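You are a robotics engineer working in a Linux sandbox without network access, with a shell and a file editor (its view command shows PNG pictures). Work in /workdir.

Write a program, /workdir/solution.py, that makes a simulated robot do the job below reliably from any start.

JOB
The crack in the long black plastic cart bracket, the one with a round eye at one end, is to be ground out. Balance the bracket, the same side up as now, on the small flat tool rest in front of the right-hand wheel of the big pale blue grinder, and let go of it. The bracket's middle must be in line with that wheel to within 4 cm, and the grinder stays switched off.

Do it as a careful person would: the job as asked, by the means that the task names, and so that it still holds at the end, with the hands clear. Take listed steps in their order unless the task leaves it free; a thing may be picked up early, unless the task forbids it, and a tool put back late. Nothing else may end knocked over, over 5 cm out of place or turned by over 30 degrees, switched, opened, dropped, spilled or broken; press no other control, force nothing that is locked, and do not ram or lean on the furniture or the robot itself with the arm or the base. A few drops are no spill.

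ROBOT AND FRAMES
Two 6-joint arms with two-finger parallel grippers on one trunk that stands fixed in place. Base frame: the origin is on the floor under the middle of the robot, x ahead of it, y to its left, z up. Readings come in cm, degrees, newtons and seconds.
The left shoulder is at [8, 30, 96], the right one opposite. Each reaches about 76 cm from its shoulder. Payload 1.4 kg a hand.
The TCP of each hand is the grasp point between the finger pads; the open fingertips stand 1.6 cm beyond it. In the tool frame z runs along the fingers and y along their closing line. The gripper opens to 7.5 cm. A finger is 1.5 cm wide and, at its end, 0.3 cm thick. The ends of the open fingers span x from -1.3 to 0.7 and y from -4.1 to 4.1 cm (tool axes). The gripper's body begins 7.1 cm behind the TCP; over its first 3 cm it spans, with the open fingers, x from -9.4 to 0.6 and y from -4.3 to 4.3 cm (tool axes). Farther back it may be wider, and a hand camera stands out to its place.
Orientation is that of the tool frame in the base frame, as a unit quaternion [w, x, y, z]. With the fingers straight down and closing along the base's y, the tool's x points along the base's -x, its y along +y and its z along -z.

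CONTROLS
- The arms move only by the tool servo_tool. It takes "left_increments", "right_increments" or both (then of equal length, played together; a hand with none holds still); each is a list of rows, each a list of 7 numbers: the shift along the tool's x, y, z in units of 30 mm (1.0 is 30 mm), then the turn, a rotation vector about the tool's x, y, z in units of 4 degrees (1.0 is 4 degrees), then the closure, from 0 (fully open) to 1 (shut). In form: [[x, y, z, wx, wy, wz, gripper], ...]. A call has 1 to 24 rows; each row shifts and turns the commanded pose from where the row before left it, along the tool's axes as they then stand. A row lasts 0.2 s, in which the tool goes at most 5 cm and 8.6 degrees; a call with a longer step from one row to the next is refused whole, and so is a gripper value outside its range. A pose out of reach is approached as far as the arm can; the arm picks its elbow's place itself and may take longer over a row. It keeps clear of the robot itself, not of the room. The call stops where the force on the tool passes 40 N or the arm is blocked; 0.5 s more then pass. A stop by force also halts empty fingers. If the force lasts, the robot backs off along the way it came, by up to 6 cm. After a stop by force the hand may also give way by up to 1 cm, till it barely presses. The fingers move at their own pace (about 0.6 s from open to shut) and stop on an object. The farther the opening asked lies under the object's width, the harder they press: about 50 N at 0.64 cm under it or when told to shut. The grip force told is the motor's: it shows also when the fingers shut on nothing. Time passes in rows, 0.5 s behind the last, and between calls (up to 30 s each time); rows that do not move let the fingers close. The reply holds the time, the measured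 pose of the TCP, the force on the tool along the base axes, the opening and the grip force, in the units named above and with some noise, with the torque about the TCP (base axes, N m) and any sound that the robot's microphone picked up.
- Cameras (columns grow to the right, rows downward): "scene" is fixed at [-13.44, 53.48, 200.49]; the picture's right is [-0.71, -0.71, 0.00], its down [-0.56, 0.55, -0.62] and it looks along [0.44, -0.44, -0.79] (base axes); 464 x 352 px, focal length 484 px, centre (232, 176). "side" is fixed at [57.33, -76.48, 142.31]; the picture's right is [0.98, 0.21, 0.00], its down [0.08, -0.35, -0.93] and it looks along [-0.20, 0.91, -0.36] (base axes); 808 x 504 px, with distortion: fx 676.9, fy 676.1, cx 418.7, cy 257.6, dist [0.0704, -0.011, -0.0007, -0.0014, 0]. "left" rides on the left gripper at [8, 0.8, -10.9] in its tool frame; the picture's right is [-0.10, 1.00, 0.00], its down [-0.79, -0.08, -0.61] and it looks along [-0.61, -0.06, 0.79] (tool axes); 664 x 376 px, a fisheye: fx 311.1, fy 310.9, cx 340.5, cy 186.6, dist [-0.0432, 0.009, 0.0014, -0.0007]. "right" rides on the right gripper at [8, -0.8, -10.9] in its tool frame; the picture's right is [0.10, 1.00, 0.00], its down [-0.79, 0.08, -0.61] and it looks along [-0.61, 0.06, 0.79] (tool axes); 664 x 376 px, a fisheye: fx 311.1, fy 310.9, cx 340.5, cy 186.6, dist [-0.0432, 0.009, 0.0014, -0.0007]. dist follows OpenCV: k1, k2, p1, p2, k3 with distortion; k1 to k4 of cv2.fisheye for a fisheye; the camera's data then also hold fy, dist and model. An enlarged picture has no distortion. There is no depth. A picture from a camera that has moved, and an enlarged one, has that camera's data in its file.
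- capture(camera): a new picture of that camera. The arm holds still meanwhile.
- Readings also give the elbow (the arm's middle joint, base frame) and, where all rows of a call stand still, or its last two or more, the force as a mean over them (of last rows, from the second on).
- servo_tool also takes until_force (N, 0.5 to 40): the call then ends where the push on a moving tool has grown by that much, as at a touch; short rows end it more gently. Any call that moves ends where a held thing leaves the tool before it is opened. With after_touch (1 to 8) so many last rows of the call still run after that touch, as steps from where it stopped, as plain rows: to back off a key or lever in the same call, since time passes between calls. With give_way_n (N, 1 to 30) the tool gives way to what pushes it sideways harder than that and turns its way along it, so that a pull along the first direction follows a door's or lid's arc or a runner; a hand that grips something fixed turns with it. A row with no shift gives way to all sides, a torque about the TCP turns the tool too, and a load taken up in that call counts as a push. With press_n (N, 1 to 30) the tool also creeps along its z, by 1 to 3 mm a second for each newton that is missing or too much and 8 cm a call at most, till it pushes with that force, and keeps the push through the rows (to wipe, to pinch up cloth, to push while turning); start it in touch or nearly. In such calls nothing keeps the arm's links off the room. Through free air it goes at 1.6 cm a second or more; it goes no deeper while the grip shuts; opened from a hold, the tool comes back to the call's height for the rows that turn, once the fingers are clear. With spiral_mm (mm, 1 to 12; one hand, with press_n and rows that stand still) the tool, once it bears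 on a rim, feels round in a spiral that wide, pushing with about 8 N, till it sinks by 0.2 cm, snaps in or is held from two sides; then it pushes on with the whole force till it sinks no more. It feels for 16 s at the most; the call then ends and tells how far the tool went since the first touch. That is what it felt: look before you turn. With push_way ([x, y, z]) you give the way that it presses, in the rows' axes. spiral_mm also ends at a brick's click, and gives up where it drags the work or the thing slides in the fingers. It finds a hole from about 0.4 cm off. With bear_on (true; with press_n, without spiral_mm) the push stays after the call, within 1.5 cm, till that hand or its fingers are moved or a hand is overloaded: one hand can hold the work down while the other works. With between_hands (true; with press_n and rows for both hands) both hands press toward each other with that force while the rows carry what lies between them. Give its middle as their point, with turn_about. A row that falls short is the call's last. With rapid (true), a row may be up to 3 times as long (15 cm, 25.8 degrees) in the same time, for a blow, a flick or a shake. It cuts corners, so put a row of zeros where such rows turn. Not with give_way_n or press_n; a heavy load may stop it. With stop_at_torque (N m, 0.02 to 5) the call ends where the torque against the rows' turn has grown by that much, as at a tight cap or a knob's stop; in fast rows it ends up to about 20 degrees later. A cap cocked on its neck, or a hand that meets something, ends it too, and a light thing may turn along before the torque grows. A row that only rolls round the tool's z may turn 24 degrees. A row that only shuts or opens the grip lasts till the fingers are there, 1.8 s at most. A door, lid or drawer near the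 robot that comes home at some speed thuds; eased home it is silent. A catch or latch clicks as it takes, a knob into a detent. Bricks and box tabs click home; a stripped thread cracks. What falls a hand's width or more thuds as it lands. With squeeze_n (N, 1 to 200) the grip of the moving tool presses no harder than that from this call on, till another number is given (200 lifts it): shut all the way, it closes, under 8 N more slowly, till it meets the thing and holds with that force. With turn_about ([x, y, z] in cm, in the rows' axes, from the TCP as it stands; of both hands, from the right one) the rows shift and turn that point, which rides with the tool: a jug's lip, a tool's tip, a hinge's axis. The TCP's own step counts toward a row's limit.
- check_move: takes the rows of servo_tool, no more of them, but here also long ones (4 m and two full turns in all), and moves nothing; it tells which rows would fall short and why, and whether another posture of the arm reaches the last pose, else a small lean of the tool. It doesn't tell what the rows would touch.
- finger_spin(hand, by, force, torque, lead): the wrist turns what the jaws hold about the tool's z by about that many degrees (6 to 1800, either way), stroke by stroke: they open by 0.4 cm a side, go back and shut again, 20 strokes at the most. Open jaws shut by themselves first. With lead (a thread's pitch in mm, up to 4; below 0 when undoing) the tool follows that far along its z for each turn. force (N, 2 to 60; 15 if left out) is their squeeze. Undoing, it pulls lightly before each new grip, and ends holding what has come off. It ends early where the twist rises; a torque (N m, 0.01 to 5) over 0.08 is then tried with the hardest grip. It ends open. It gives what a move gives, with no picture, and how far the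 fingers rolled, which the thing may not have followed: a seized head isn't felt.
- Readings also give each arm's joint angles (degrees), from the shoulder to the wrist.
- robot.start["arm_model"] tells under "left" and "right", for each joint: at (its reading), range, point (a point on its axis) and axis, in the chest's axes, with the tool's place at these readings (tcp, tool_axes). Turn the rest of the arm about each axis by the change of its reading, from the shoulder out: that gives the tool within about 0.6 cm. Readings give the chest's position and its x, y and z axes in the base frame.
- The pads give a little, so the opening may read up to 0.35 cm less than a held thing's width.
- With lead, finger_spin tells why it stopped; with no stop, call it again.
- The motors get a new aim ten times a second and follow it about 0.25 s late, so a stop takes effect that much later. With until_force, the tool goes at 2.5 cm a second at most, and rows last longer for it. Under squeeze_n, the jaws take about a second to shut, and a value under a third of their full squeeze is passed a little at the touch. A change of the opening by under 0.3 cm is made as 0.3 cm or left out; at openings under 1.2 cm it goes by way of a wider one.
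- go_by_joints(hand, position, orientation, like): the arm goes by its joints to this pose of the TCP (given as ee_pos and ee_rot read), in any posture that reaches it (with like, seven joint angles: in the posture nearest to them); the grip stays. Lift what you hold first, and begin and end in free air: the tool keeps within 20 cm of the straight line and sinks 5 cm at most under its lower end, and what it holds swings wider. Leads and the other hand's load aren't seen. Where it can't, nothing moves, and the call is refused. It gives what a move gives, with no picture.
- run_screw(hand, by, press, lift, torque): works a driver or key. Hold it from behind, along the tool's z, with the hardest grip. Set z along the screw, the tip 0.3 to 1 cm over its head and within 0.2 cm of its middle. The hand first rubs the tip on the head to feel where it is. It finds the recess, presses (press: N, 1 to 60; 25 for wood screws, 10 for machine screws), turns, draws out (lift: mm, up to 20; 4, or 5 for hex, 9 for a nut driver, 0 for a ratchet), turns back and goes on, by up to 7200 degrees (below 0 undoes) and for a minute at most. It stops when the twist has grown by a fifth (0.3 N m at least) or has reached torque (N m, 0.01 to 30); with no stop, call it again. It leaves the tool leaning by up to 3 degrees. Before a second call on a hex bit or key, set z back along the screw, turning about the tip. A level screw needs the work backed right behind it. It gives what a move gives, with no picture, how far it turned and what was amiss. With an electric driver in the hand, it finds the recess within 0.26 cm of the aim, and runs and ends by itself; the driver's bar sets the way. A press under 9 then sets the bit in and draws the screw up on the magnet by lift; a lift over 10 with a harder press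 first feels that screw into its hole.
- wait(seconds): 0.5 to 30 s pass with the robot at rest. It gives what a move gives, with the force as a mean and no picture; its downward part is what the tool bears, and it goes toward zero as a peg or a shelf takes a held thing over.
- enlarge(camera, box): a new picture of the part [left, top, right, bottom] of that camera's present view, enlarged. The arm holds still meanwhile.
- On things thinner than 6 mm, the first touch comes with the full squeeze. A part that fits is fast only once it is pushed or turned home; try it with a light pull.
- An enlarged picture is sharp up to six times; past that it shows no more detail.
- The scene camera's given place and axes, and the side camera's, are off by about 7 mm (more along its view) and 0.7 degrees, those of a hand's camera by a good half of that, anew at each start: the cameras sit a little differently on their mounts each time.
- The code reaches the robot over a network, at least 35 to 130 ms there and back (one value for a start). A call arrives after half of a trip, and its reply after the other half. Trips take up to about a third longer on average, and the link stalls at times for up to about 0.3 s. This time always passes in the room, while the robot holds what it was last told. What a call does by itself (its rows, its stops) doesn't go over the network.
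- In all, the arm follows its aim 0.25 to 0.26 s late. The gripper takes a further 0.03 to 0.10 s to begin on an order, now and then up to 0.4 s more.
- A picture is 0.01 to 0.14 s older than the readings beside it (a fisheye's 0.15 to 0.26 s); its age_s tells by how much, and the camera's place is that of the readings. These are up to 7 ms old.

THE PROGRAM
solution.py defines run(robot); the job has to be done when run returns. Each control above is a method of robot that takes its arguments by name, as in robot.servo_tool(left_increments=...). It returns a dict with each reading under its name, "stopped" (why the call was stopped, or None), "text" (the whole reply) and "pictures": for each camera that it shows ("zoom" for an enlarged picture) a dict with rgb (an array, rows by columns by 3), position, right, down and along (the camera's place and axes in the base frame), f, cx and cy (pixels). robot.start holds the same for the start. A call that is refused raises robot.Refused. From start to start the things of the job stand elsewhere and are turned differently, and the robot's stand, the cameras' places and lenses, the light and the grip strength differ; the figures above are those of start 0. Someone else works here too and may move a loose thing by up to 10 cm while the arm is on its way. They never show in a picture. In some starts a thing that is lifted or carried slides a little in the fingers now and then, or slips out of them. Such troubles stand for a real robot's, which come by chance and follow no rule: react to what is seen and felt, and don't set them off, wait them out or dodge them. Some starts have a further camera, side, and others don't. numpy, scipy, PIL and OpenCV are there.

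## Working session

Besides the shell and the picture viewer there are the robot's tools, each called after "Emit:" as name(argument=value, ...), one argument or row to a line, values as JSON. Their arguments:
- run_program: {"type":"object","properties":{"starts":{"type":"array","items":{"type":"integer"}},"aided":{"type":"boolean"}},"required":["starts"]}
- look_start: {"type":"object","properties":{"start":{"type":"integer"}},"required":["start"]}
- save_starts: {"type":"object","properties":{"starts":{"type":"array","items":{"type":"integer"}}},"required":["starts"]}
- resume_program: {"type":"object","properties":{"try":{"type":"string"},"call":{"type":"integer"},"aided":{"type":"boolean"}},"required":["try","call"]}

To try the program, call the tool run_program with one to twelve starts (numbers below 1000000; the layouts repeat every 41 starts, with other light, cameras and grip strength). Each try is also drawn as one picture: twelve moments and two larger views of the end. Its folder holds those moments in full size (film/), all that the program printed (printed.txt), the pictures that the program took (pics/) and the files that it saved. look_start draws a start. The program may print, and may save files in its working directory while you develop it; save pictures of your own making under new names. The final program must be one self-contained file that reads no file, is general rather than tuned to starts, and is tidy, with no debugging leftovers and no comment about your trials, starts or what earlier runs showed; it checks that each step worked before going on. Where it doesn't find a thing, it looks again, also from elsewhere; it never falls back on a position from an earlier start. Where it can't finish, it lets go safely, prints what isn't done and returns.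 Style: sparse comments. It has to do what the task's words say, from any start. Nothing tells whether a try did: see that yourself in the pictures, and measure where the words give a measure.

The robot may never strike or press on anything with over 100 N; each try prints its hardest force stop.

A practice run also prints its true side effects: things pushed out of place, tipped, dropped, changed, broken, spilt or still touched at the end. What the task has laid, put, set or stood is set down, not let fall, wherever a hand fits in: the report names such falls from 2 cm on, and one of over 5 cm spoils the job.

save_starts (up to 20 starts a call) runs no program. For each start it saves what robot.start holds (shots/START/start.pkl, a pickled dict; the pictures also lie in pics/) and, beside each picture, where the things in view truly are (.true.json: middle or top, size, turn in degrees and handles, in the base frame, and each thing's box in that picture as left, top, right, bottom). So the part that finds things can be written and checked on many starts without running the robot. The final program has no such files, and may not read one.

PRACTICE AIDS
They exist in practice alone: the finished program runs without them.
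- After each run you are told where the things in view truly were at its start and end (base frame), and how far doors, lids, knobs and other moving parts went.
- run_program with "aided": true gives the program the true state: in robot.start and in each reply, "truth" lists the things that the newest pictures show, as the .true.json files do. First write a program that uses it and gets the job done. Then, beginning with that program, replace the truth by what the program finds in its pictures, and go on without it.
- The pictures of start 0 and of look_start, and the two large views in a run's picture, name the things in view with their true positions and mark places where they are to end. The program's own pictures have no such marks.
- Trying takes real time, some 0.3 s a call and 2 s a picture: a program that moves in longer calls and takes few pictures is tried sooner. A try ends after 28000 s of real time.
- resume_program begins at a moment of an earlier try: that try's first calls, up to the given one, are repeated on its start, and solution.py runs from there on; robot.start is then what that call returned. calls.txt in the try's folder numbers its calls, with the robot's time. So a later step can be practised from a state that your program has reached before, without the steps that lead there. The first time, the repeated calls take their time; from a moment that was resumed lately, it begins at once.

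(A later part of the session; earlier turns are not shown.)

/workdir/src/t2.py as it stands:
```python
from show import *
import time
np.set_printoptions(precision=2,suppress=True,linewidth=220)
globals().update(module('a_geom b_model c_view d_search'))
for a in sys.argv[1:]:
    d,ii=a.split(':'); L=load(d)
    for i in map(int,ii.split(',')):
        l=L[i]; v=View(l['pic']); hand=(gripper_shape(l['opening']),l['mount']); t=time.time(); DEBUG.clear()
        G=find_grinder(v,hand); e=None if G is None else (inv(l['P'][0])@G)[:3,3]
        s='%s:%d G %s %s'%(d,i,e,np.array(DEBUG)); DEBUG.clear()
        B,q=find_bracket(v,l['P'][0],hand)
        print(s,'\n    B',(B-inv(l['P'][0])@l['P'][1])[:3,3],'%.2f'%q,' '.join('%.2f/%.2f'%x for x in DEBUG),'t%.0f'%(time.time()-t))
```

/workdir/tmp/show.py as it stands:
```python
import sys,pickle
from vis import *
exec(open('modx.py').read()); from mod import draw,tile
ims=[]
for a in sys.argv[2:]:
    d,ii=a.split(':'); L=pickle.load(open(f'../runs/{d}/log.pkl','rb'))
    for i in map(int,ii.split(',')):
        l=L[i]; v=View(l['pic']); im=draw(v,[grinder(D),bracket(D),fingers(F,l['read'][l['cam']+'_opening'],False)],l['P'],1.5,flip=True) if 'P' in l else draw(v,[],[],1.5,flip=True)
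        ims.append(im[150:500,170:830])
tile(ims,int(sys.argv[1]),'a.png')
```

```bash
cd /workdir; cat src/f_job.py src/z_dev.py; cat show.py t2.py; ls runs; cat runs/012_start9/notes.txt
```

```text
STEEP, FLAT = 73, 88
LANE, SPOT = -13.5, -12.9
ASTRIDE = 0.15
LOOKOUTS = (([29, 18, 110], 15), ([29, 26, 110], -10), ([27, 12, 114], 35))


class Job:
    def __init__(self, robot):
        self.robot = robot
        self.left, self.right = Arm(robot, 'left'), Arm(robot, 'right')
        self.bracket = None
        self.held = None

    def look(self, arm, tries=1):
        view = arm.view()
        shapes = [GRINDER, BRACKET, gripper_shape(arm.read('opening'))]
        grinder = arm.mount @ inv(arm.tool)

        def place(x):
            G = nudge(x[:6]) @ grinder
            if self.held is None:
                return G, G @ self.bracket @ nudge([x[6], x[7], 0, 0, 0, x[8]]), arm.mount
            return G, arm.mount @ self.held @ nudge(x[6:]), arm.mount

        sigma = np.array([0.5] * 3 + [1.5] * 3 + ([0.1, 0.1, 0.5] if self.held is None else [0.1] * 3 + [1] * 3))
        rng = np.random.default_rng(0)
        fits = [view.fit(shapes, place, sigma, spreads=(4, 3, 2, 1.2, 1))]
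        fits += [view.fit(shapes, place, sigma, rng.normal(size=len(sigma)) * sigma) for _ in range(tries)]
        x, found = max(fits, key=lambda f: 2 * f[1][0] + f[1][1])
        G, B, _ = place(x)
        arm.seen_at(inv(G) @ arm.mount)
        self.bracket = inv(G) @ B
        if self.held is not None:
            self.held = inv(arm.mount) @ B
        record(self, arm, view, place(x), found, x=x)

    def locate(self, arm):
        arm.park()
        for (x, y, z), azimuth in LOOKOUTS[:1]:
            arm.reach(pose(aim(47, -azimuth * arm.side), [x, y * arm.side, z]))
            if arm.mount is None:
                arm.calibrate()
            self.look(arm, 25)

    def survey(self, arm):
        if arm.mount is None:
            self.locate(arm)
        arm.go(pose(aim(45, -20 * arm.side), [-33, -5 + 15 * arm.side, 19]))
        self.look(arm, 8)

    def pinch_pose(self, tilt, beyond, height):
        """The hand astride the eye, its fingertips this far beyond the eye's middle and above its foot."""
        across = nudge([*self.bracket[:3, 3], 0, 0, (heading(self.bracket) + 180) % 180 - 90])
        return across @ pose(aim(tilt), [beyond, 0, height]) @ pose(t=-FINGERTIP)

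    def tip(self, arm):
        """Where the fingertips are from the eye: along the bracket, beyond its middle line, above its foot."""
        along, across, height = point(inv(self.bracket) @ arm.tool, FINGERTIP)
        return along, -across * self.way, height

    @property
    def way(self):
        """+1 if the tail points left, -1 if it points right."""
        return np.sign(self.bracket[1, 0])

    def grasp(self, arm, tilt):
        arm.grip(ASTRIDE)
        for step_tilt, beyond, height in ((55, -12, 10), (tilt, -6, 7), (tilt, -2, 5.5)):
            arm.go(self.pinch_pose(step_tilt, beyond, height))
            self.look(arm, 4)

        # The inner fingertip dips between the ribs, or lies on them when the hand is flat.
        floor, depth, limit = (BAR_H, 0.2, 0.6) if tilt == STEEP else (3.15, 0.45, 1.0)
        arm.go(self.pinch_pose(tilt, depth - 0.1, 4.4), 1)
        self.look(arm)
        touches, unanswered = 0, 0.0
        for _ in range(20):
            along, beyond, height = self.tip(arm)
            lined_up = abs(along) < 0.5 and depth - 0.25 < beyond < limit
            touches = touches + 1 if lined_up and height < floor + 0.15 else 0
            if touches == 3 or touches and height < floor - 0.1:
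                break
            if unanswered > 2:
                raise Setback('something is in the way of the hand')
            wanted = height - 0.35 if lined_up or height > 3.7 and abs(along) < 0.5 else max(height, 3.3)
            arm.go(self.pinch_pose(tilt, depth, wanted), 0.5)
            self.look(arm)
            unanswered += self.tip(arm)[2] - wanted
        else:
            raise Setback('the fingers did not get down beside the eye')
        arm.grip(1, squeeze_n=15)
        arm.grip(1, squeeze_n=200)
        self.look(arm)
        if abs(arm.read('opening') - 2 * EYE_R) > 0.5:
            raise Setback('the fingers missed the eye')
        self.held = inv(arm.tool) @ self.bracket

    def bring(self, arm, x, y, z, near, pace=1.0, tries=4):
        goal = nudge([x, y, z, 0, 0, 90 * self.way])
        for _ in range(tries):
            arm.go(goal @ inv(self.held), pace)
            if arm.read('opening') < 4:
                raise Setback('the bracket slipped out of the fingers')
            self.look(arm, 3)
            if np.abs(self.bracket - goal)[:3, 3].max() < near:
                return

    def set_down(self, arm, x, y, surface):
        near = 0
        for _ in range(12):
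            gap = point(self.bracket, BALANCE)[2] - surface
            near += gap < 0.4
            if gap < 0.12 or near == 3:
                break
            self.bring(arm, x, y, self.bracket[2, 3] - np.clip(gap / 2, 0.35, 2), 0, 0.5, 1)
        for closure in (0.4, 0.33, 0.25, ASTRIDE):
            arm.grip(closure)
        self.held = None
        self.bracket = nudge([*self.bracket[:2, 3], surface, 0, 0, heading(self.bracket)])
        self.look(arm)
        self.withdraw(arm)

    def withdraw(self, arm):
        arm.grip(ASTRIDE)
        for shift in ([-0.5, 0, 3.5], [-13, 0, 1]):
            arm.go(pose(t=shift) @ arm.tool, 1)
            self.look(arm, 3)
        arm.grip(0)

    def carry(self, arm, to_rest):
        x, y, z = self.bracket[:3, 3]
        self.bring(arm, min(x, LANE), y, 0.5, 0.5, 0.5)
        y = -10.5 if self.way > 0 else 2.5
        if not to_rest:
            self.bring(arm, SPOT, y, 0.5, 0.8)
            return self.set_down(arm, SPOT, y, 0)
        self.bring(arm, LANE, y, 1.5, 0.7)
        self.bring(arm, LANE, y, REST_Z + 2, 0.6)
        y = WHEEL_Y - 7.1 * self.way
        self.bring(arm, LANE, y, REST_Z + 2, 1.0)
        self.bring(arm, SPOT, y, REST_Z + 1.2, 0.5, 0.5, 2)
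        self.set_down(arm, SPOT, y, REST_Z)


def run(robot):
    job = Job(robot)
    G, job.bracket = cheat(robot)
    for arm in (job.left, job.right):
        arm.base = inv(G)
    job.survey(job.right)
    arm = job.right if job.way > 0 else job.left
    if arm is job.left:
        job.right.park()
        job.survey(arm)
    try:
        if abs(job.bracket[1, 3]) > 12:
            job.grasp(arm, FLAT)
            job.carry(arm, False)
            job.survey(arm)
        job.grasp(arm, STEEP)
        job.carry(arm, True)
    except Setback as e:
        print(e)
        job.held = None
        arm.reply = robot.wait(seconds=1)
        job.look(arm)
        return
    if arm is job.left:
        arm.park()
    job.survey(job.right)


import pickle
np.set_printoptions(precision=2, suppress=True, linewidth=250)
LOG = []
TRUTH = [None]
def note(*a):
    with open('notes.txt', 'a') as f: print(*a, file=f)
def true_frames(truth, G=None):
    T = {t['name']: t for t in truth or []}
    if G is None:
        off = np.array(T['backing pad']['centre']) - [58.5, -12.1, 91.2] if 'backing pad' in T else np.array(T['big grinder switch']['pivot']) - [58.4, 12.5, 94.7]
        G = pose(t=off + [67, 14.5, 90])
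    b = T.get('cracked cart bracket')
    if b is None: return G, None, None
    return G, inv(G) @ nudge([*b['centre'], 0, 0, b['yaw']]) @ pose(t=[-7.7, 0, -1.9]), b
def cheat(robot):
    G, B, _ = true_frames(robot.start['truth']); return G, B
_view = Arm.view
def _v(self):
    r = self.robot.capture(camera=self.name); TRUTH[0] = r.get('truth'); return View(r['pictures'][self.name])
Arm.view = _v
def record(job, arm, view, P, found, what='', x=None):
    import inspect
    true = ''; B = None
    if TRUTH[0]:
        G, B, b = true_frames(TRUTH[0], true_frames(job.robot.start['truth'])[0])
        if b: true = f"TRUE {(b['centre'] - G[:3, 3])} {b['yaw']:.0f} {b['tilt']}"
    stack = [f.function for f in inspect.stack()[2:5]]
    LOG.append(dict(cam=arm.name, pic=view.picture, P=P, found=found, reading=arm.reading, mount=arm.mount, opening=float(arm.read('opening')), held=job.held, B=B, stack=stack, base=arm.base, x=x))
    with open('log.pkl', 'ab') as f: pickle.dump(LOG[-1], f)
    if job.bracket is None:
        note(len(LOG) - 1, arm.name[0], stack[0], found, what); return
    ax = job.bracket[:3, :3]
    note(len(LOG) - 1, arm.name[0], stack[0][:6], 't%.0f' % arm.reply['time_s'], np.array(found), 'tip', np.array(job.tip(arm)), 'mid', point(job.bracket, [7.7, 0, 1.9]), 'ypr %.0f %.0f %.0f' % (heading(job.bracket), np.degrees(ax[2, 0]), np.degrees(ax[2, 1])), 'o%.1f' % arm.read('opening'), true, what, '' if x is None else 'dx%.1f/%.1f' % (norm(x[:3]), norm(x[3:6])))
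002_start1
005_start1
006_start0
006_start1
006_start4
006_start9
007_start0
007_start4
008_start15
008_start3
008_start7
008_start8
009_start4
009_start8
010_start4
010_start8
011_start0
011_start9
012_start15
012_start20
012_start23
012_start3
012_start7
012_start9
calib [-0.09  0.38  0.17 -0.18  0.32  0.26] [0.78]
0 r locate t5 [0.74 0.74] tip [-17.47 -25.68  17.78] mid [-11.79  -8.49   1.9 ] ypr 88 0 0 o7.5 TRUE [-11.7  -8.6   1.9] 88 0  dx0.5/2.7
1 r survey t8 [0.73 0.76] tip [ -4.52 -19.91  17.81] mid [-11.83  -8.54   1.9 ] ypr 88 0 0 o7.5 TRUE [-11.7  -8.6   1.9] 88 0  dx0.4/0.6
2 r grasp t13 [0.76 0.7 ] tip [  0.19 -12.26  10.18] mid [-11.81  -8.55   1.9 ] ypr 88 0 0 o6.4 TRUE [-11.7  -8.6   1.9] 88 0  dx0.2/0.5
3 r grasp t16 [0.72 0.71] tip [ 0.91 -6.15  7.3 ] mid [-11.64  -8.58   1.9 ] ypr 88 0 0 o6.4 TRUE [-11.7  -8.6   1.9] 88 0  dx0.5/1.9
4 r grasp t17 [0.69 0.66] tip [-0.5  -2.23  4.92] mid [-11.68  -8.43   1.9 ] ypr 89 0 0 o6.4 TRUE [-11.7  -8.6   1.9] 88 0  dx0.2/0.8
5 r grasp t19 [0.72 0.65] tip [0.14 0.16 4.19] mid [-11.56  -8.38   1.9 ] ypr 88 0 -0 o6.4 TRUE [-11.7  -8.6   1.9] 88 0  dx0.7/1.8
6 r grasp t21 [0.7  0.61] tip [0.03 0.36 3.92] mid [-11.55  -8.33   1.9 ] ypr 89 0 -0 o6.4 TRUE [-11.7  -8.6   1.9] 88 0  dx0.0/0.2
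7 r grasp t22 [0.71 0.57] tip [-0.05  0.62  3.84] mid [-11.51  -8.3    1.9 ] ypr 89 0 -0 o6.4 TRUE [-11.7  -8.6   1.9] 88 0  dx0.1/0.3
8 r grasp t23 [0.7  0.56] tip [-0.16  0.73  3.61] mid [-11.52  -8.31   1.9 ] ypr 89 0 -0 o6.4 TRUE [-11.7  -8.6   1.9] 88 0  dx0.2/0.2
9 r grasp t25 [0.7  0.54] tip [-0.2   0.77  3.59] mid [-11.46  -8.42   1.9 ] ypr 89 0 -0 o6.4 TRUE [-11.7  -8.6   1.9] 88 0  dx0.5/1.3
10 r grasp t26 [0.7  0.51] tip [-0.06  0.41  3.06] mid [-11.4   -8.44   1.9 ] ypr 88 -0 -0 o6.4 TRUE [-11.7  -8.6   1.9] 88 0  dx0.1/0.4
11 r grasp t28 [0.73 0.52] tip [-0.07  0.39  3.06] mid [-11.36  -8.42   1.9 ] ypr 88 -0 -0 o6.4 TRUE [-11.7  -8.6   1.9] 88 0  dx0.0/0.1
12 r grasp t29 [0.73 0.52] tip [0.04 0.42 3.  ] mid [-11.34  -8.39   1.9 ] ypr 88 -0 -0 o6.4 TRUE [-11.6  -8.5   1.9] 88 0  dx0.1/0.1
13 r grasp t34 [0.74 0.53] tip [0.04 0.37 2.96] mid [-11.35  -8.39   1.9 ] ypr 88 0 -0 o4.7 TRUE [-11.6  -8.5   1.9] 89 0  dx0.2/0.4
14 r bring t36 [0.69 0.61] tip [0.04 0.43 3.01] mid [-12.72  -8.45   1.88] ypr 91 -0 -1 o4.7 TRUE [-13.2  -8.5   1.9] 90 0  dx0.6/0.9
15 r bring t37 [0.7  0.64] tip [0.05 0.53 3.08] mid [-13.69  -8.34   1.89] ypr 90 -0 -0 o4.7 TRUE [-14.1  -8.4   2. ] 89 2  dx0.1/0.4
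16 r bring t40 [0.72 0.66] tip [0.   0.44 3.  ] mid [-13.82  -3.31   2.06] ypr 90 -1 2 o4.7 TRUE [-14.   -3.3   2.1] 90 3  dx0.6/1.2
17 r bring t41 [0.72 0.62] tip [0.01 0.41 2.97] mid [-13.22  -2.65   1.92] ypr 90 -0 1 o4.7 TRUE [-13.4  -2.7   2. ] 90 2  dx0.1/0.1
18 r set_do t48 [0.71 0.67] tip [0.14 0.48 3.31] mid [-13.21  -2.58   1.9 ] ypr 90 -0 -0 o6.3 TRUE [-13.4  -2.6   1.9] 90 0  dx0.2/0.4
19 r withdr t52 [0.7  0.64] tip [0.22 0.17 5.79] mid [-13.29  -2.57   1.9 ] ypr 90 -0 0 o6.3 TRUE [-13.4  -2.6   1.9] 90 0  dx0.1/0.2
20 r withdr t56 [0.72 0.7 ] tip [  0.57 -12.7    7.41] mid [-13.21  -2.7    1.9 ] ypr 91 0 0 o6.3 TRUE [-13.4  -2.6   1.9] 90 0  dx0.3/1.2
21 r survey t61 [0.73 0.76] tip [ -9.9  -19.26  17.84] mid [-13.39  -2.54   1.9 ] ypr 89 0 0 o7.5 TRUE [-13.4  -2.6   1.9] 90 0  dx0.2/0.6
22 r grasp t65 [0.7  0.74] tip [ -0.37 -12.04  10.27] mid [-13.43  -2.52   1.9 ] ypr 90 0 0 o6.4 TRUE [-13.4  -2.6   1.9] 90 0  dx0.2/0.7
23 r grasp t68 [0.72 0.72] tip [ 0.71 -6.13  7.26] mid [-13.43  -2.58   1.9 ] ypr 89 0 0 o6.4 TRUE [-13.4  -2.6   1.9] 90 0  dx0.4/0.7
24 r grasp t69 [0.7  0.66] tip [-0.38 -2.19  5.25] mid [-13.54  -2.65   1.9 ] ypr 90 0 0 o6.4 TRUE [-13.4  -2.6   1.9] 90 0  dx0.5/1.5
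25 r grasp t71 [0.7 0.7] tip [ 0.16 -0.12  4.38] mid [-13.57  -2.74   1.9 ] ypr 90 0 -0 o6.4 TRUE [-13.4  -2.6   1.9] 90 0  dx0.1/0.4
26 r grasp t73 [0.71 0.72] tip [0.29 0.4  4.4 ] mid [-13.58  -2.77   1.9 ] ypr 90 0 0 o6.4 TRUE [-13.4  -2.6   1.9] 90 0  dx0.0/0.1
27 r grasp t74 [0.7  0.74] tip [-0.    0.22  3.8 ] mid [-13.48  -2.77   1.9 ] ypr 90 0 -0 o6.4 TRUE [-13.4  -2.6   1.9] 90 0  dx0.2/0.4
28 r grasp t75 [0.71 0.73] tip [-0.03  0.19  3.65] mid [-13.51  -2.78   1.9 ] ypr 90 0 0 o6.4 TRUE [-13.4  -2.6   1.9] 90 0  dx0.1/0.1
29 r grasp t77 [0.71 0.72] tip [-0.02  0.11  3.31] mid [-13.55  -2.77   1.9 ] ypr 91 0 0 o6.4 TRUE [-13.4  -2.6   1.9] 90 0  dx0.1/0.4
30 r grasp t78 [0.72 0.67] tip [0.02 0.15 2.87] mid [-13.57  -2.8    1.9 ] ypr 91 0 0 o6.4 TRUE [-13.4  -2.6   1.9] 90 0  dx0.1/0.1
31 r grasp t80 [0.72 0.65] tip [0.05 0.18 2.68] mid [-13.59  -2.8    1.9 ] ypr 91 0 0 o6.4 TRUE [-13.4  -2.6   1.9] 90 0  dx0.1/0.2
32 r grasp t84 [0.71 0.65] tip [0.02 0.29 2.67] mid [-13.65  -2.81   1.9 ] ypr 91 0 0 o4.7 TRUE [-13.4  -2.7   1.9] 90 0  dx0.0/0.1
33 r bring t86 [0.72 0.6 ] tip [0.03 0.22 2.61] mid [-13.28  -2.82   1.9 ] ypr 90 -0 -1 o4.7 TRUE [-13.3  -2.7   1.9] 89 0  dx0.5/1.2
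34 r bring t87 [0.75 0.69] tip [0.02 0.3  2.6 ] mid [-13.41  -2.78   1.99] ypr 90 -0 -1 o4.7 TRUE [-13.4  -2.7   2. ] 89 2  dx0.1/0.1
35 r bring t89 [0.74 0.67] tip [0.02 0.41 2.81] mid [-13.78  -3.02   2.16] ypr 90 -2 4 o4.7 TRUE [-13.8  -3.    2.3] 89 4  dx0.4/1.1
36 r bring t91 [0.76 0.66] tip [-0.01  0.44  2.81] mid [-14.11  -3.32   2.2 ] ypr 92 -2 3 o4.7 TRUE [-13.8  -3.2   2.4] 89 3  dx0.3/0.9
37 r run t94 [0.67 0.38] tip [0.58 1.22 5.54] mid [-14.21  -3.42   2.21] ypr 92 -2 3 o0.0 TRUE [-13.3  -3.1   1.9] 88 0  dx0.5/1.1cat: show.py: No such file or directory
cat: t2.py: No such file or directory
```

```bash
cd /workdir; ls runs/012_start9; tail -12 runs/012_start9/calls.txt | cut -c1-300; cat runs/012_start9/printed.txt | tail; cat src/show.py src/t2.py; for s in 15 20; do echo == $s; cut -c1-175 runs/012_start$s/notes.txt; done
```

```text
calls.txt
film
film.png
log.pkl
notes.txt
pics
printed.txt
solution.py
77 84.1 s capture
78 85.6 s servo_tool
79 85.7 s capture
80 87.3 s servo_tool
81 87.3 s capture
82 88.9 s servo_tool
83 89.0 s capture
84 90.8 s servo_tool
85 90.8 s capture
86 92.3 s servo_tool
87 93.9 s wait
88 94.0 s capture
the right arm was stopped: stopped in row 5 (right hand): the held thing left the tool; the commanded pose is now the measured one
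import sys,pickle,importlib.util,cv2,numpy as np
def module(files='a_geom b_model c_view'):
    g={}; exec('\n'.join(open(f'/workdir/src/{f}.py').read() for f in files.split()),g); return g
def load(d):
    L=[]
    with open(f'/workdir/runs/{d}/log.pkl','rb') as f:
        while True:
            try: L.append(pickle.load(f))
            except EOFError: return L
def draw(v,shapes,P,sc=1.0,flip=True,gamma=.7):
    im=cv2.resize((255*(v.picture['rgb'][...,::-1]/255)**gamma).astype('uint8'),None,fx=sc,fy=sc,interpolation=cv2.INTER_CUBIC)
    for i,s in enumerate(shapes):
        if not s.edges: continue
        p,_=v.visible(shapes,P,i)
        for u in v.pixels(p@P[i][:3,:3].T+P[i][:3,3]): cv2.circle(im,tuple(np.int32(((u+.5)*sc-.5)*8)),7,[(0,255,0),(0,255,255)][i%2],-1,cv2.LINE_AA,3)
    return np.ascontiguousarray(im[::-1,::-1]) if flip else im
def tile(ims,cols,out='/workdir/tmp/a.png'):
    h=max(i.shape[0] for i in ims);w=max(i.shape[1] for i in ims)
    ims=[cv2.copyMakeBorder(i,0,h-i.shape[0],0,w-i.shape[1],0) for i in ims]
    while len(ims)%cols: ims.append(ims[0]*0)
    cv2.imwrite(out,np.vstack([np.hstack(ims[i:i+cols]) for i in range(0,len(ims),cols)]))
if __name__=='__main__':
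    g=module(); ims=[]
    for a in sys.argv[3:]:
        d,ii=a.split(':'); L=load(d)
        for i in map(int,ii.split(',')):
            l=L[i]; S=[g['GRINDER'],g['BRACKET'],g['gripper_shape'](l['opening'])]
            if len(l['P'])==2: S.pop(1)
            im=draw(g['View'](l['pic']),S,l['P'],float(sys.argv[2]))
            cv2.putText(im,f'{d}:{i}',(3,12),0,0.4,(0,255,255),1); ims.append(im)
    tile(ims,int(sys.argv[1]))
from show import *
import time
np.set_printoptions(precision=2,suppress=True,linewidth=220)
globals().update(module('a_geom b_model c_view d_search'))
for a in sys.argv[1:]:
    d,ii=a.split(':'); L=load(d)
    for i in map(int,ii.split(',')):
        l=L[i]; v=View(l['pic']); hand=(gripper_shape(l['opening']),l['mount']); t=time.time(); DEBUG.clear()
        G=find_grinder(v,hand); e=None if G is None else (inv(l['P'][0])@G)[:3,3]
        s='%s:%d G %s %s'%(d,i,e,np.array(DEBUG)); DEBUG.clear()
        B,q=find_bracket(v,l['P'][0],hand)
        print(s,'\n    B',(B-inv(l['P'][0])@l['P'][1])[:3,3],'%.2f'%q,' '.join('%.2f/%.2f'%x for x in DEBUG),'t%.0f'%(time.time()-t))
== 15
calib [-0.3  -0.24 -0.21  0.07 -0.04  0.05] [0.81]
0 r locate t5 [0.77 0.79] tip [ 34.35 -28.54  17.71] mid [-13.12  -3.3    1.9 ] ypr -95 0 -0 o7.5 TRUE [-13.   -3.3   1.9] -94 0  dx0.4/4.8
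1 r survey t8 [0.77 0.76] tip [ 25.98 -18.02  17.53] mid [-13.16  -3.34   1.9 ] ypr -95 0 0 o7.5 TRUE [-13.   -3.3   1.9] -94 0  dx0.4/0.6
calib [-0.18  0.2   0.16  0.36 -0.17  0.17] [0.78]
2 l locate t17 [0.78 0.73] tip [ -2.71 -31.03  17.72] mid [-13.14  -3.35   1.9 ] ypr -95 -0 0 o7.5 TRUE [-13.   -3.3   1.9] -94 0  dx0.4/2.4
3 l survey t20 [0.76 0.75] tip [ -3.66 -20.54  17.58] mid [-13.08  -3.36   1.9 ] ypr -94 -0 0 o7.5 TRUE [-13.   -3.3   1.9] -94 0  dx0.4/1.1
4 l grasp t24 [0.78 0.79] tip [  0.11 -11.49  10.87] mid [-13.06  -3.33   1.9 ] ypr -94 -0 0 o6.4 TRUE [-13.   -3.3   1.9] -94 0  dx0.4/0.9
5 l grasp t27 [0.73 0.73] tip [ 0.63 -5.76  6.85] mid [-12.91  -3.37   1.9 ] ypr -93 -0 -0 o6.4 TRUE [-13.   -3.3   1.9] -94 0  dx0.5/0.9
6 l grasp t28 [0.69 0.72] tip [-0.26 -2.52  4.99] mid [-13.02  -3.26   1.9 ] ypr -94 -0 -0 o6.4 TRUE [-13.   -3.3   1.9] -94 0  dx0.4/0.9
7 l grasp t30 [0.69 0.74] tip [-0.05 -0.07  4.18] mid [-12.99  -3.21   1.9 ] ypr -94 -0 -0 o6.4 TRUE [-13.   -3.3   1.9] -94 0  dx0.1/0.6
8 l grasp t32 [0.7  0.74] tip [0.04 0.22 3.86] mid [-12.92  -3.24   1.9 ] ypr -95 -0 -0 o6.4 TRUE [-13.   -3.3   1.9] -94 0  dx0.1/0.2
9 l grasp t33 [0.73 0.74] tip [0.11 0.53 4.03] mid [-12.92  -3.21   1.9 ] ypr -95 -0 -0 o6.4 TRUE [-13.   -3.3   1.9] -94 0  dx0.0/0.1
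10 l grasp t34 [0.72 0.78] tip [0.05 0.35 3.8 ] mid [-12.85  -3.24   1.9 ] ypr -95 -0 -0 o6.4 TRUE [-13.   -3.3   1.9] -94 0  dx0.1/0.3
11 l grasp t36 [0.73 0.78] tip [-0.02  0.09  3.41] mid [-12.92  -3.23   1.9 ] ypr -95 -0 -0 o6.4 TRUE [-13.   -3.3   1.9] -94 0  dx0.2/0.5
12 l grasp t37 [0.67 0.77] tip [-0.06  0.11  3.13] mid [-13.05  -3.19   1.9 ] ypr -95 -0 -0 o6.4 TRUE [-13.   -3.3   1.9] -94 0  dx0.3/1.1
13 l grasp t38 [0.7  0.66] tip [-0.03  0.06  2.66] mid [-12.87  -3.21   1.9 ] ypr -95 -0 -0 o6.4 TRUE [-13.   -3.3   1.9] -94 0  dx0.3/1.1
14 l grasp t43 [0.69 0.65] tip [-0.04  0.03  2.63] mid [-12.8   -3.26   1.9 ] ypr -95 -0 -0 o4.7 TRUE [-13.   -3.3   1.9] -94 0  dx0.1/0.3
15 l bring t46 [0.7  0.68] tip [-0.01  0.    2.6 ] mid [-12.92  -2.96   1.88] ypr -91 -0 1 o4.7 TRUE [-13.2  -3.1   1.9] -89 0  dx0.3/0.6
16 l bring t47 [0.69 0.68] tip [-0.01  0.17  2.65] mid [-13.57  -3.1    1.89] ypr -89 -0 2 o4.7 TRUE [-13.9  -3.2   1.9] -88 1  dx0.3/0.8
17 l bring t49 [0.74 0.68] tip [-0.03  0.34  3.04] mid [-14.2   -4.97   1.77] ypr -89 -0 1 o4.7 TRUE [-14.5  -5.    1.9] -89 0  dx0.2/0.8
18 l bring t51 [0.74 0.75] tip [-0.04  0.41  3.1 ] mid [-14.26  -5.36   2.33] ypr -90 -1 -3 o4.7 TRUE [-14.5  -5.4   2.5] -90 3  dx0.2/0.6
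19 l bring t52 [0.75 0.73] tip [-0.04  0.44  3.12] mid [-13.64  -5.19   3.12] ypr -90 -0 -1 o4.7 TRUE [-13.8  -5.3   3.3] -90 1  dx0.0/0.1
20 l bring t57 [0.79 0.69] tip [-0.01  0.28  3.09] mid [-14.    -5.01  16.89] ypr -90 0 -1 o4.7 TRUE [-14.  -5.  17.] -90 0  dx0.4/0.8
21 l bring t62 [0.78 0.76] tip [-0.07  0.31  3.09] mid [-13.54 -22.64  19.69] ypr -91 -1 2 o4.7 TRUE [-13.6 -22.6  19.7] -91 4  dx0.3/0.7
22 l bring t64 [0.81 0.75] tip [-0.12  0.36  3.11] mid [-13.43 -23.14  17.06] ypr -89 -1 -0 o4.7 TRUE [-13.5 -23.1  17.1] -90 1  dx0.0/0.2
23 l bring t65 [0.79 0.76] tip [-0.    0.39  3.11] mid [-13.04 -23.65  15.45] ypr -90 -0 0 o4.7 TRUE [-13.2 -23.7  15.6] -91 1  dx0.4/0.6
24 l bring t67 [0.8  0.75] tip [0.01 0.38 3.11] mid [-13.02 -22.98  15.94] ypr -90 -0 -1 o4.7 TRUE [-13. -23.  16.] -90 1  dx0.2/0.4
25 l bring t68 [0.8  0.76] tip [0.01 0.38 3.11] mid [-13.04 -22.96  15.97] ypr -90 -0 -1 o4.7 TRUE [-13. -23.  16.] -90 1  dx0.1/0.1
26 l bring t70 [0.77 0.76] tip [0.01 0.39 3.11] mid [-12.89 -23.18  15.6 ] ypr -90 0 -0 o4.7 TRUE [-12.8 -23.3  15.7] -90 1  dx0.1/0.1
27 l bring t71 [0.78 0.76] tip [0.01 0.38 3.1 ] mid [-12.75 -23.31  15.33] ypr -90 1 1 o4.7 TRUE [-12.6 -23.4  15.4] -90 1  dx0.1/0.2
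28 l set_do t78 [0.79 0.67] tip [0.17 0.62 3.97] mid [-12.62 -23.35  15.2 ] ypr -90 0 -0 o6.3 TRUE [-12.6 -23.4  15.3] -90 0  dx0.2/0.4
29 l withdr t81 [0.76 0.77] tip [-0.31  0.02  9.45] mid [-12.67 -23.33  15.2 ] ypr -91 -0 -0 o6.3 TRUE [-12.6 -23.4  15.3] -90 0  dx0.2/0.2
30 l withdr t85 [0.78 0.72] tip [ -0.32 -12.79   9.75] mid [-12.47 -23.46  15.2 ] ypr -91 -0 -0 o6.3 TRUE [-12.6 -23.4  15.3] -90 0  dx0.4/0.4
31 r survey t95 [0.75 0.67] tip [  4.59 -20.43   4.17] mid [-12.38 -23.36  15.2 ] ypr -91 0 -0 o7.5 TRUE [-12.6 -23.4  15.3] -90 0  dx0.5/0.5
== 20
calib [ 0.11  0.06 -0.79  0.19  0.13  0.36] [0.82]
0 r locate t5 [0.58 0.64] tip [ 39.01 -21.92  20.59] mid [-13.17  -7.27   1.9 ] ypr -94 -0 0 o7.5 TRUE [-13.   -7.1   1.9] -94 0  dx1.8/3.5
1 r survey t9 [0.53 0.56] tip [ 20.92 -18.92  17.61] mid [-12.81  -7.37   1.9 ] ypr -94 0 0 o7.5 TRUE [-13.   -7.1   1.9] -94 0  dx0.5/2.4
calib [ 0.2   0.08 -0.11 -0.02  0.06 -0.15] [0.82]
2 l locate t18 [0.77 0.8 ] tip [  2.5  -25.27  17.2 ] mid [-13.06  -7.26   1.9 ] ypr -94 -0 -0 o7.5 TRUE [-13.   -7.1   1.9] -94 0  dx1.1/3.6
3 l survey t21 [0.78 0.8 ] tip [ -6.88 -20.65  17.2 ] mid [-13.08  -7.24   1.9 ] ypr -94 -0 -0 o7.5 TRUE [-13.   -7.1   1.9] -94 0  dx0.8/2.3
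4 l grasp t25 [0.78 0.81] tip [ -0.53 -11.57  10.72] mid [-13.07  -7.19   1.9 ] ypr -94 -0 -0 o6.4 TRUE [-13.   -7.1   1.9] -94 0  dx0.6/1.5
5 l grasp t27 [0.77 0.79] tip [ 0.32 -5.46  6.57] mid [-12.83  -7.26   1.9 ] ypr -93 -0 -0 o6.4 TRUE [-13.   -7.1   1.9] -94 0  dx0.9/0.6
6 l grasp t29 [0.73 0.75] tip [-0.01 -2.42  5.17] mid [-12.68  -7.29   1.9 ] ypr -93 -0 -0 o6.4 TRUE [-13.   -7.1   1.9] -94 0  dx0.2/0.3
7 l grasp t30 [0.72 0.75] tip [ 0.04 -0.11  4.18] mid [-13.    -7.18   1.9 ] ypr -93 -0 -0 o6.4 TRUE [-13.   -7.1   1.9] -94 0  dx0.5/1.2
8 l grasp t32 [0.73 0.76] tip [0.13 0.6  4.49] mid [-13.01  -7.15   1.9 ] ypr -93 -0 -0 o6.4 TRUE [-13.   -7.1   1.9] -94 0  dx0.1/0.2
9 l grasp t33 [0.72 0.75] tip [-0.01  0.18  3.87] mid [-13.01  -7.15   1.9 ] ypr -94 -0 -0 o6.4 TRUE [-13.   -7.1   1.9] -94 0  dx0.0/0.1
10 l grasp t34 [0.72 0.76] tip [-0.    0.21  3.81] mid [-13.01  -7.13   1.9 ] ypr -94 -0 -0 o6.4 TRUE [-13.   -7.1   1.9] -94 0  dx0.0/0.0
11 l grasp t36 [0.74 0.8 ] tip [-0.02  0.12  3.18] mid [-13.04  -7.16   1.9 ] ypr -94 -0 -0 o6.4 TRUE [-13.   -7.1   1.9] -94 0  dx0.1/0.3
12 l grasp t37 [0.72 0.74] tip [0.   0.16 2.76] mid [-13.06  -7.17   1.9 ] ypr -94 -0 -0 o6.4 TRUE [-13.   -7.1   1.9] -94 0  dx0.1/0.1
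13 l grasp t38 [0.72 0.69] tip [-0.03  0.32  2.65] mid [-13.05  -7.19   1.9 ] ypr -94 -0 -0 o6.4 TRUE [-13.   -7.1   1.9] -94 0  dx0.1/0.1
14 l grasp t42 [0.73 0.68] tip [-0.07  0.3   2.65] mid [-13.05  -7.22   1.9 ] ypr -94 -0 -0 o4.7 TRUE [-13.   -7.1   1.9] -94 0  dx0.0/0.2
15 l bring t45 [0.73 0.7 ] tip [-0.05  0.18  2.6 ] mid [-12.97  -6.97   1.86] ypr -91 -0 0 o4.7 TRUE [-13.3  -7.    1.9] -90 1  dx0.7/1.4
16 l bring t46 [0.74 0.66] tip [-0.04  0.29  2.64] mid [-13.61  -6.94   1.88] ypr -89 -0 1 o4.7 TRUE [-13.9  -7.    2. ] -88 2  dx0.1/0.2
17 l bring t48 [0.73 0.67] tip [-0.03  0.32  2.66] mid [-14.34  -5.47   1.92] ypr -90 -0 -1 o4.7 TRUE [-14.7  -5.6   2.1] -89 5  dx0.4/0.9
18 l bring t50 [0.74 0.71] tip [-0.04  0.38  2.76] mid [-13.93  -4.95   2.55] ypr -90 -1 -5 o4.7 TRUE [-14.2  -5.1   2.7] -89 5  dx0.4/1.1
19 l bring t51 [0.75 0.67] tip [-0.04  0.42  2.74] mid [-13.13  -5.14   4.24] ypr -90 0 2 o4.7 TRUE [-13.4  -5.3   4.3] -89 1  dx0.2/0.4
20 l bring t53 [0.75 0.68] tip [-0.05  0.44  2.75] mid [-13.28  -5.11   3.92] ypr -90 0 1 o4.7 TRUE [-13.5  -5.2   4. ] -89 0  dx0.1/0.2
21 l bring t56 [0.83 0.65] tip [-0.05  0.35  2.75] mid [-14.25  -5.22  15.71] ypr -90 -0 -2 o4.7 TRUE [-14.4  -5.1  15.8] -90 2  dx0.4/0.7
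22 l bring t58 [0.8  0.68] tip [-0.04  0.37  2.76] mid [-13.68  -5.35  17.77] ypr -90 0 -0 o4.7 TRUE [-13.8  -5.3  17.8] -90 0  dx0.1/0.1
23 l bring t63 [0.83 0.7 ] tip [-0.08  0.39  2.74] mid [-13.46 -22.56  17.97] ypr -91 -3 2 o4.7 TRUE [-13.5 -22.5  18. ] -91 4  dx0.7/1.8
24 l bring t64 [0.83 0.69] tip [-0.09  0.4   2.76] mid [-13.44 -22.91  17.33] ypr -90 -0 -0 o4.7 TRUE [-13.5 -22.9  17.4] -90 0  dx0.1/0.3
25 l bring t66 [0.82 0.7 ] tip [-0.03  0.42  2.77] mid [-13.16 -23.24  16.62] ypr -90 -0 -0 o4.7 TRUE [-13.1 -23.3  16.7] -90 0  dx0.2/0.3
26 l bring t68 [0.8  0.71] tip [-0.01  0.43  2.77] mid [-12.86 -23.33  16.07] ypr -90 0 0 o4.7 TRUE [-12.8 -23.4  16.1] -90 1  dx0.1/0.3
27 l bring t69 [0.77 0.71] tip [-0.    0.43  2.77] mid [-12.89 -23.19  15.54] ypr -90 0 0 o4.7 TRUE [-12.9 -23.2  15.7] -90 0  dx0.1/0.1
28 l bring t70 [0.77 0.68] tip [-0.01  0.45  2.78] mid [-12.87 -23.15  15.2 ] ypr -90 -0 0 o4.7 TRUE [-12.8 -23.2  15.3] -90 0  dx0.1/0.3
29 l set_do t77 [0.79 0.68] tip [0.16 0.85 3.58] mid [-12.89 -23.26  15.2 ] ypr -90 0 0 o6.3 TRUE [-12.8 -23.3  15.3] -90 0  dx0.1/0.2
30 l withdr t80 [0.83 0.68] tip [-0.05  0.79  6.28] mid [-12.91 -23.23  15.2 ] ypr -90 0 0 o6.3 TRUE [-12.8 -23.3  15.3] -90 0  dx0.2/0.4
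31 l withdr t84 [0.8 0.8] tip [ -0.09 -12.06   8.35] mid [-12.88 -23.21  15.2 ] ypr -90 0 0 o6.3 TRUE [-12.8 -23.3  15.3] -90 0  dx0.4/1.4
32 r survey t94 [0.77 0.66] tip [  4.41 -21.93   3.13] mid [-12.93 -23.09  15.2 ] ypr -90 0 0 o7.5 TRUE [-12.8 -23.3  15.3] -90 0  dx2.0/6.2
```

```bash
cd /workdir/src; python3 show.py 2 1.2 012_start9:34,36,37 012_start20:0,1,32; ls ../runs/012_start9/film
```

```text
00_0s.png
01_11s.png
02_17s.png
03_29s.png
04_36s.png
05_46s.png
06_52s.png
07_63s.png
08_69s.png
09_82s.png
10_89s.png
11_94s.png
```

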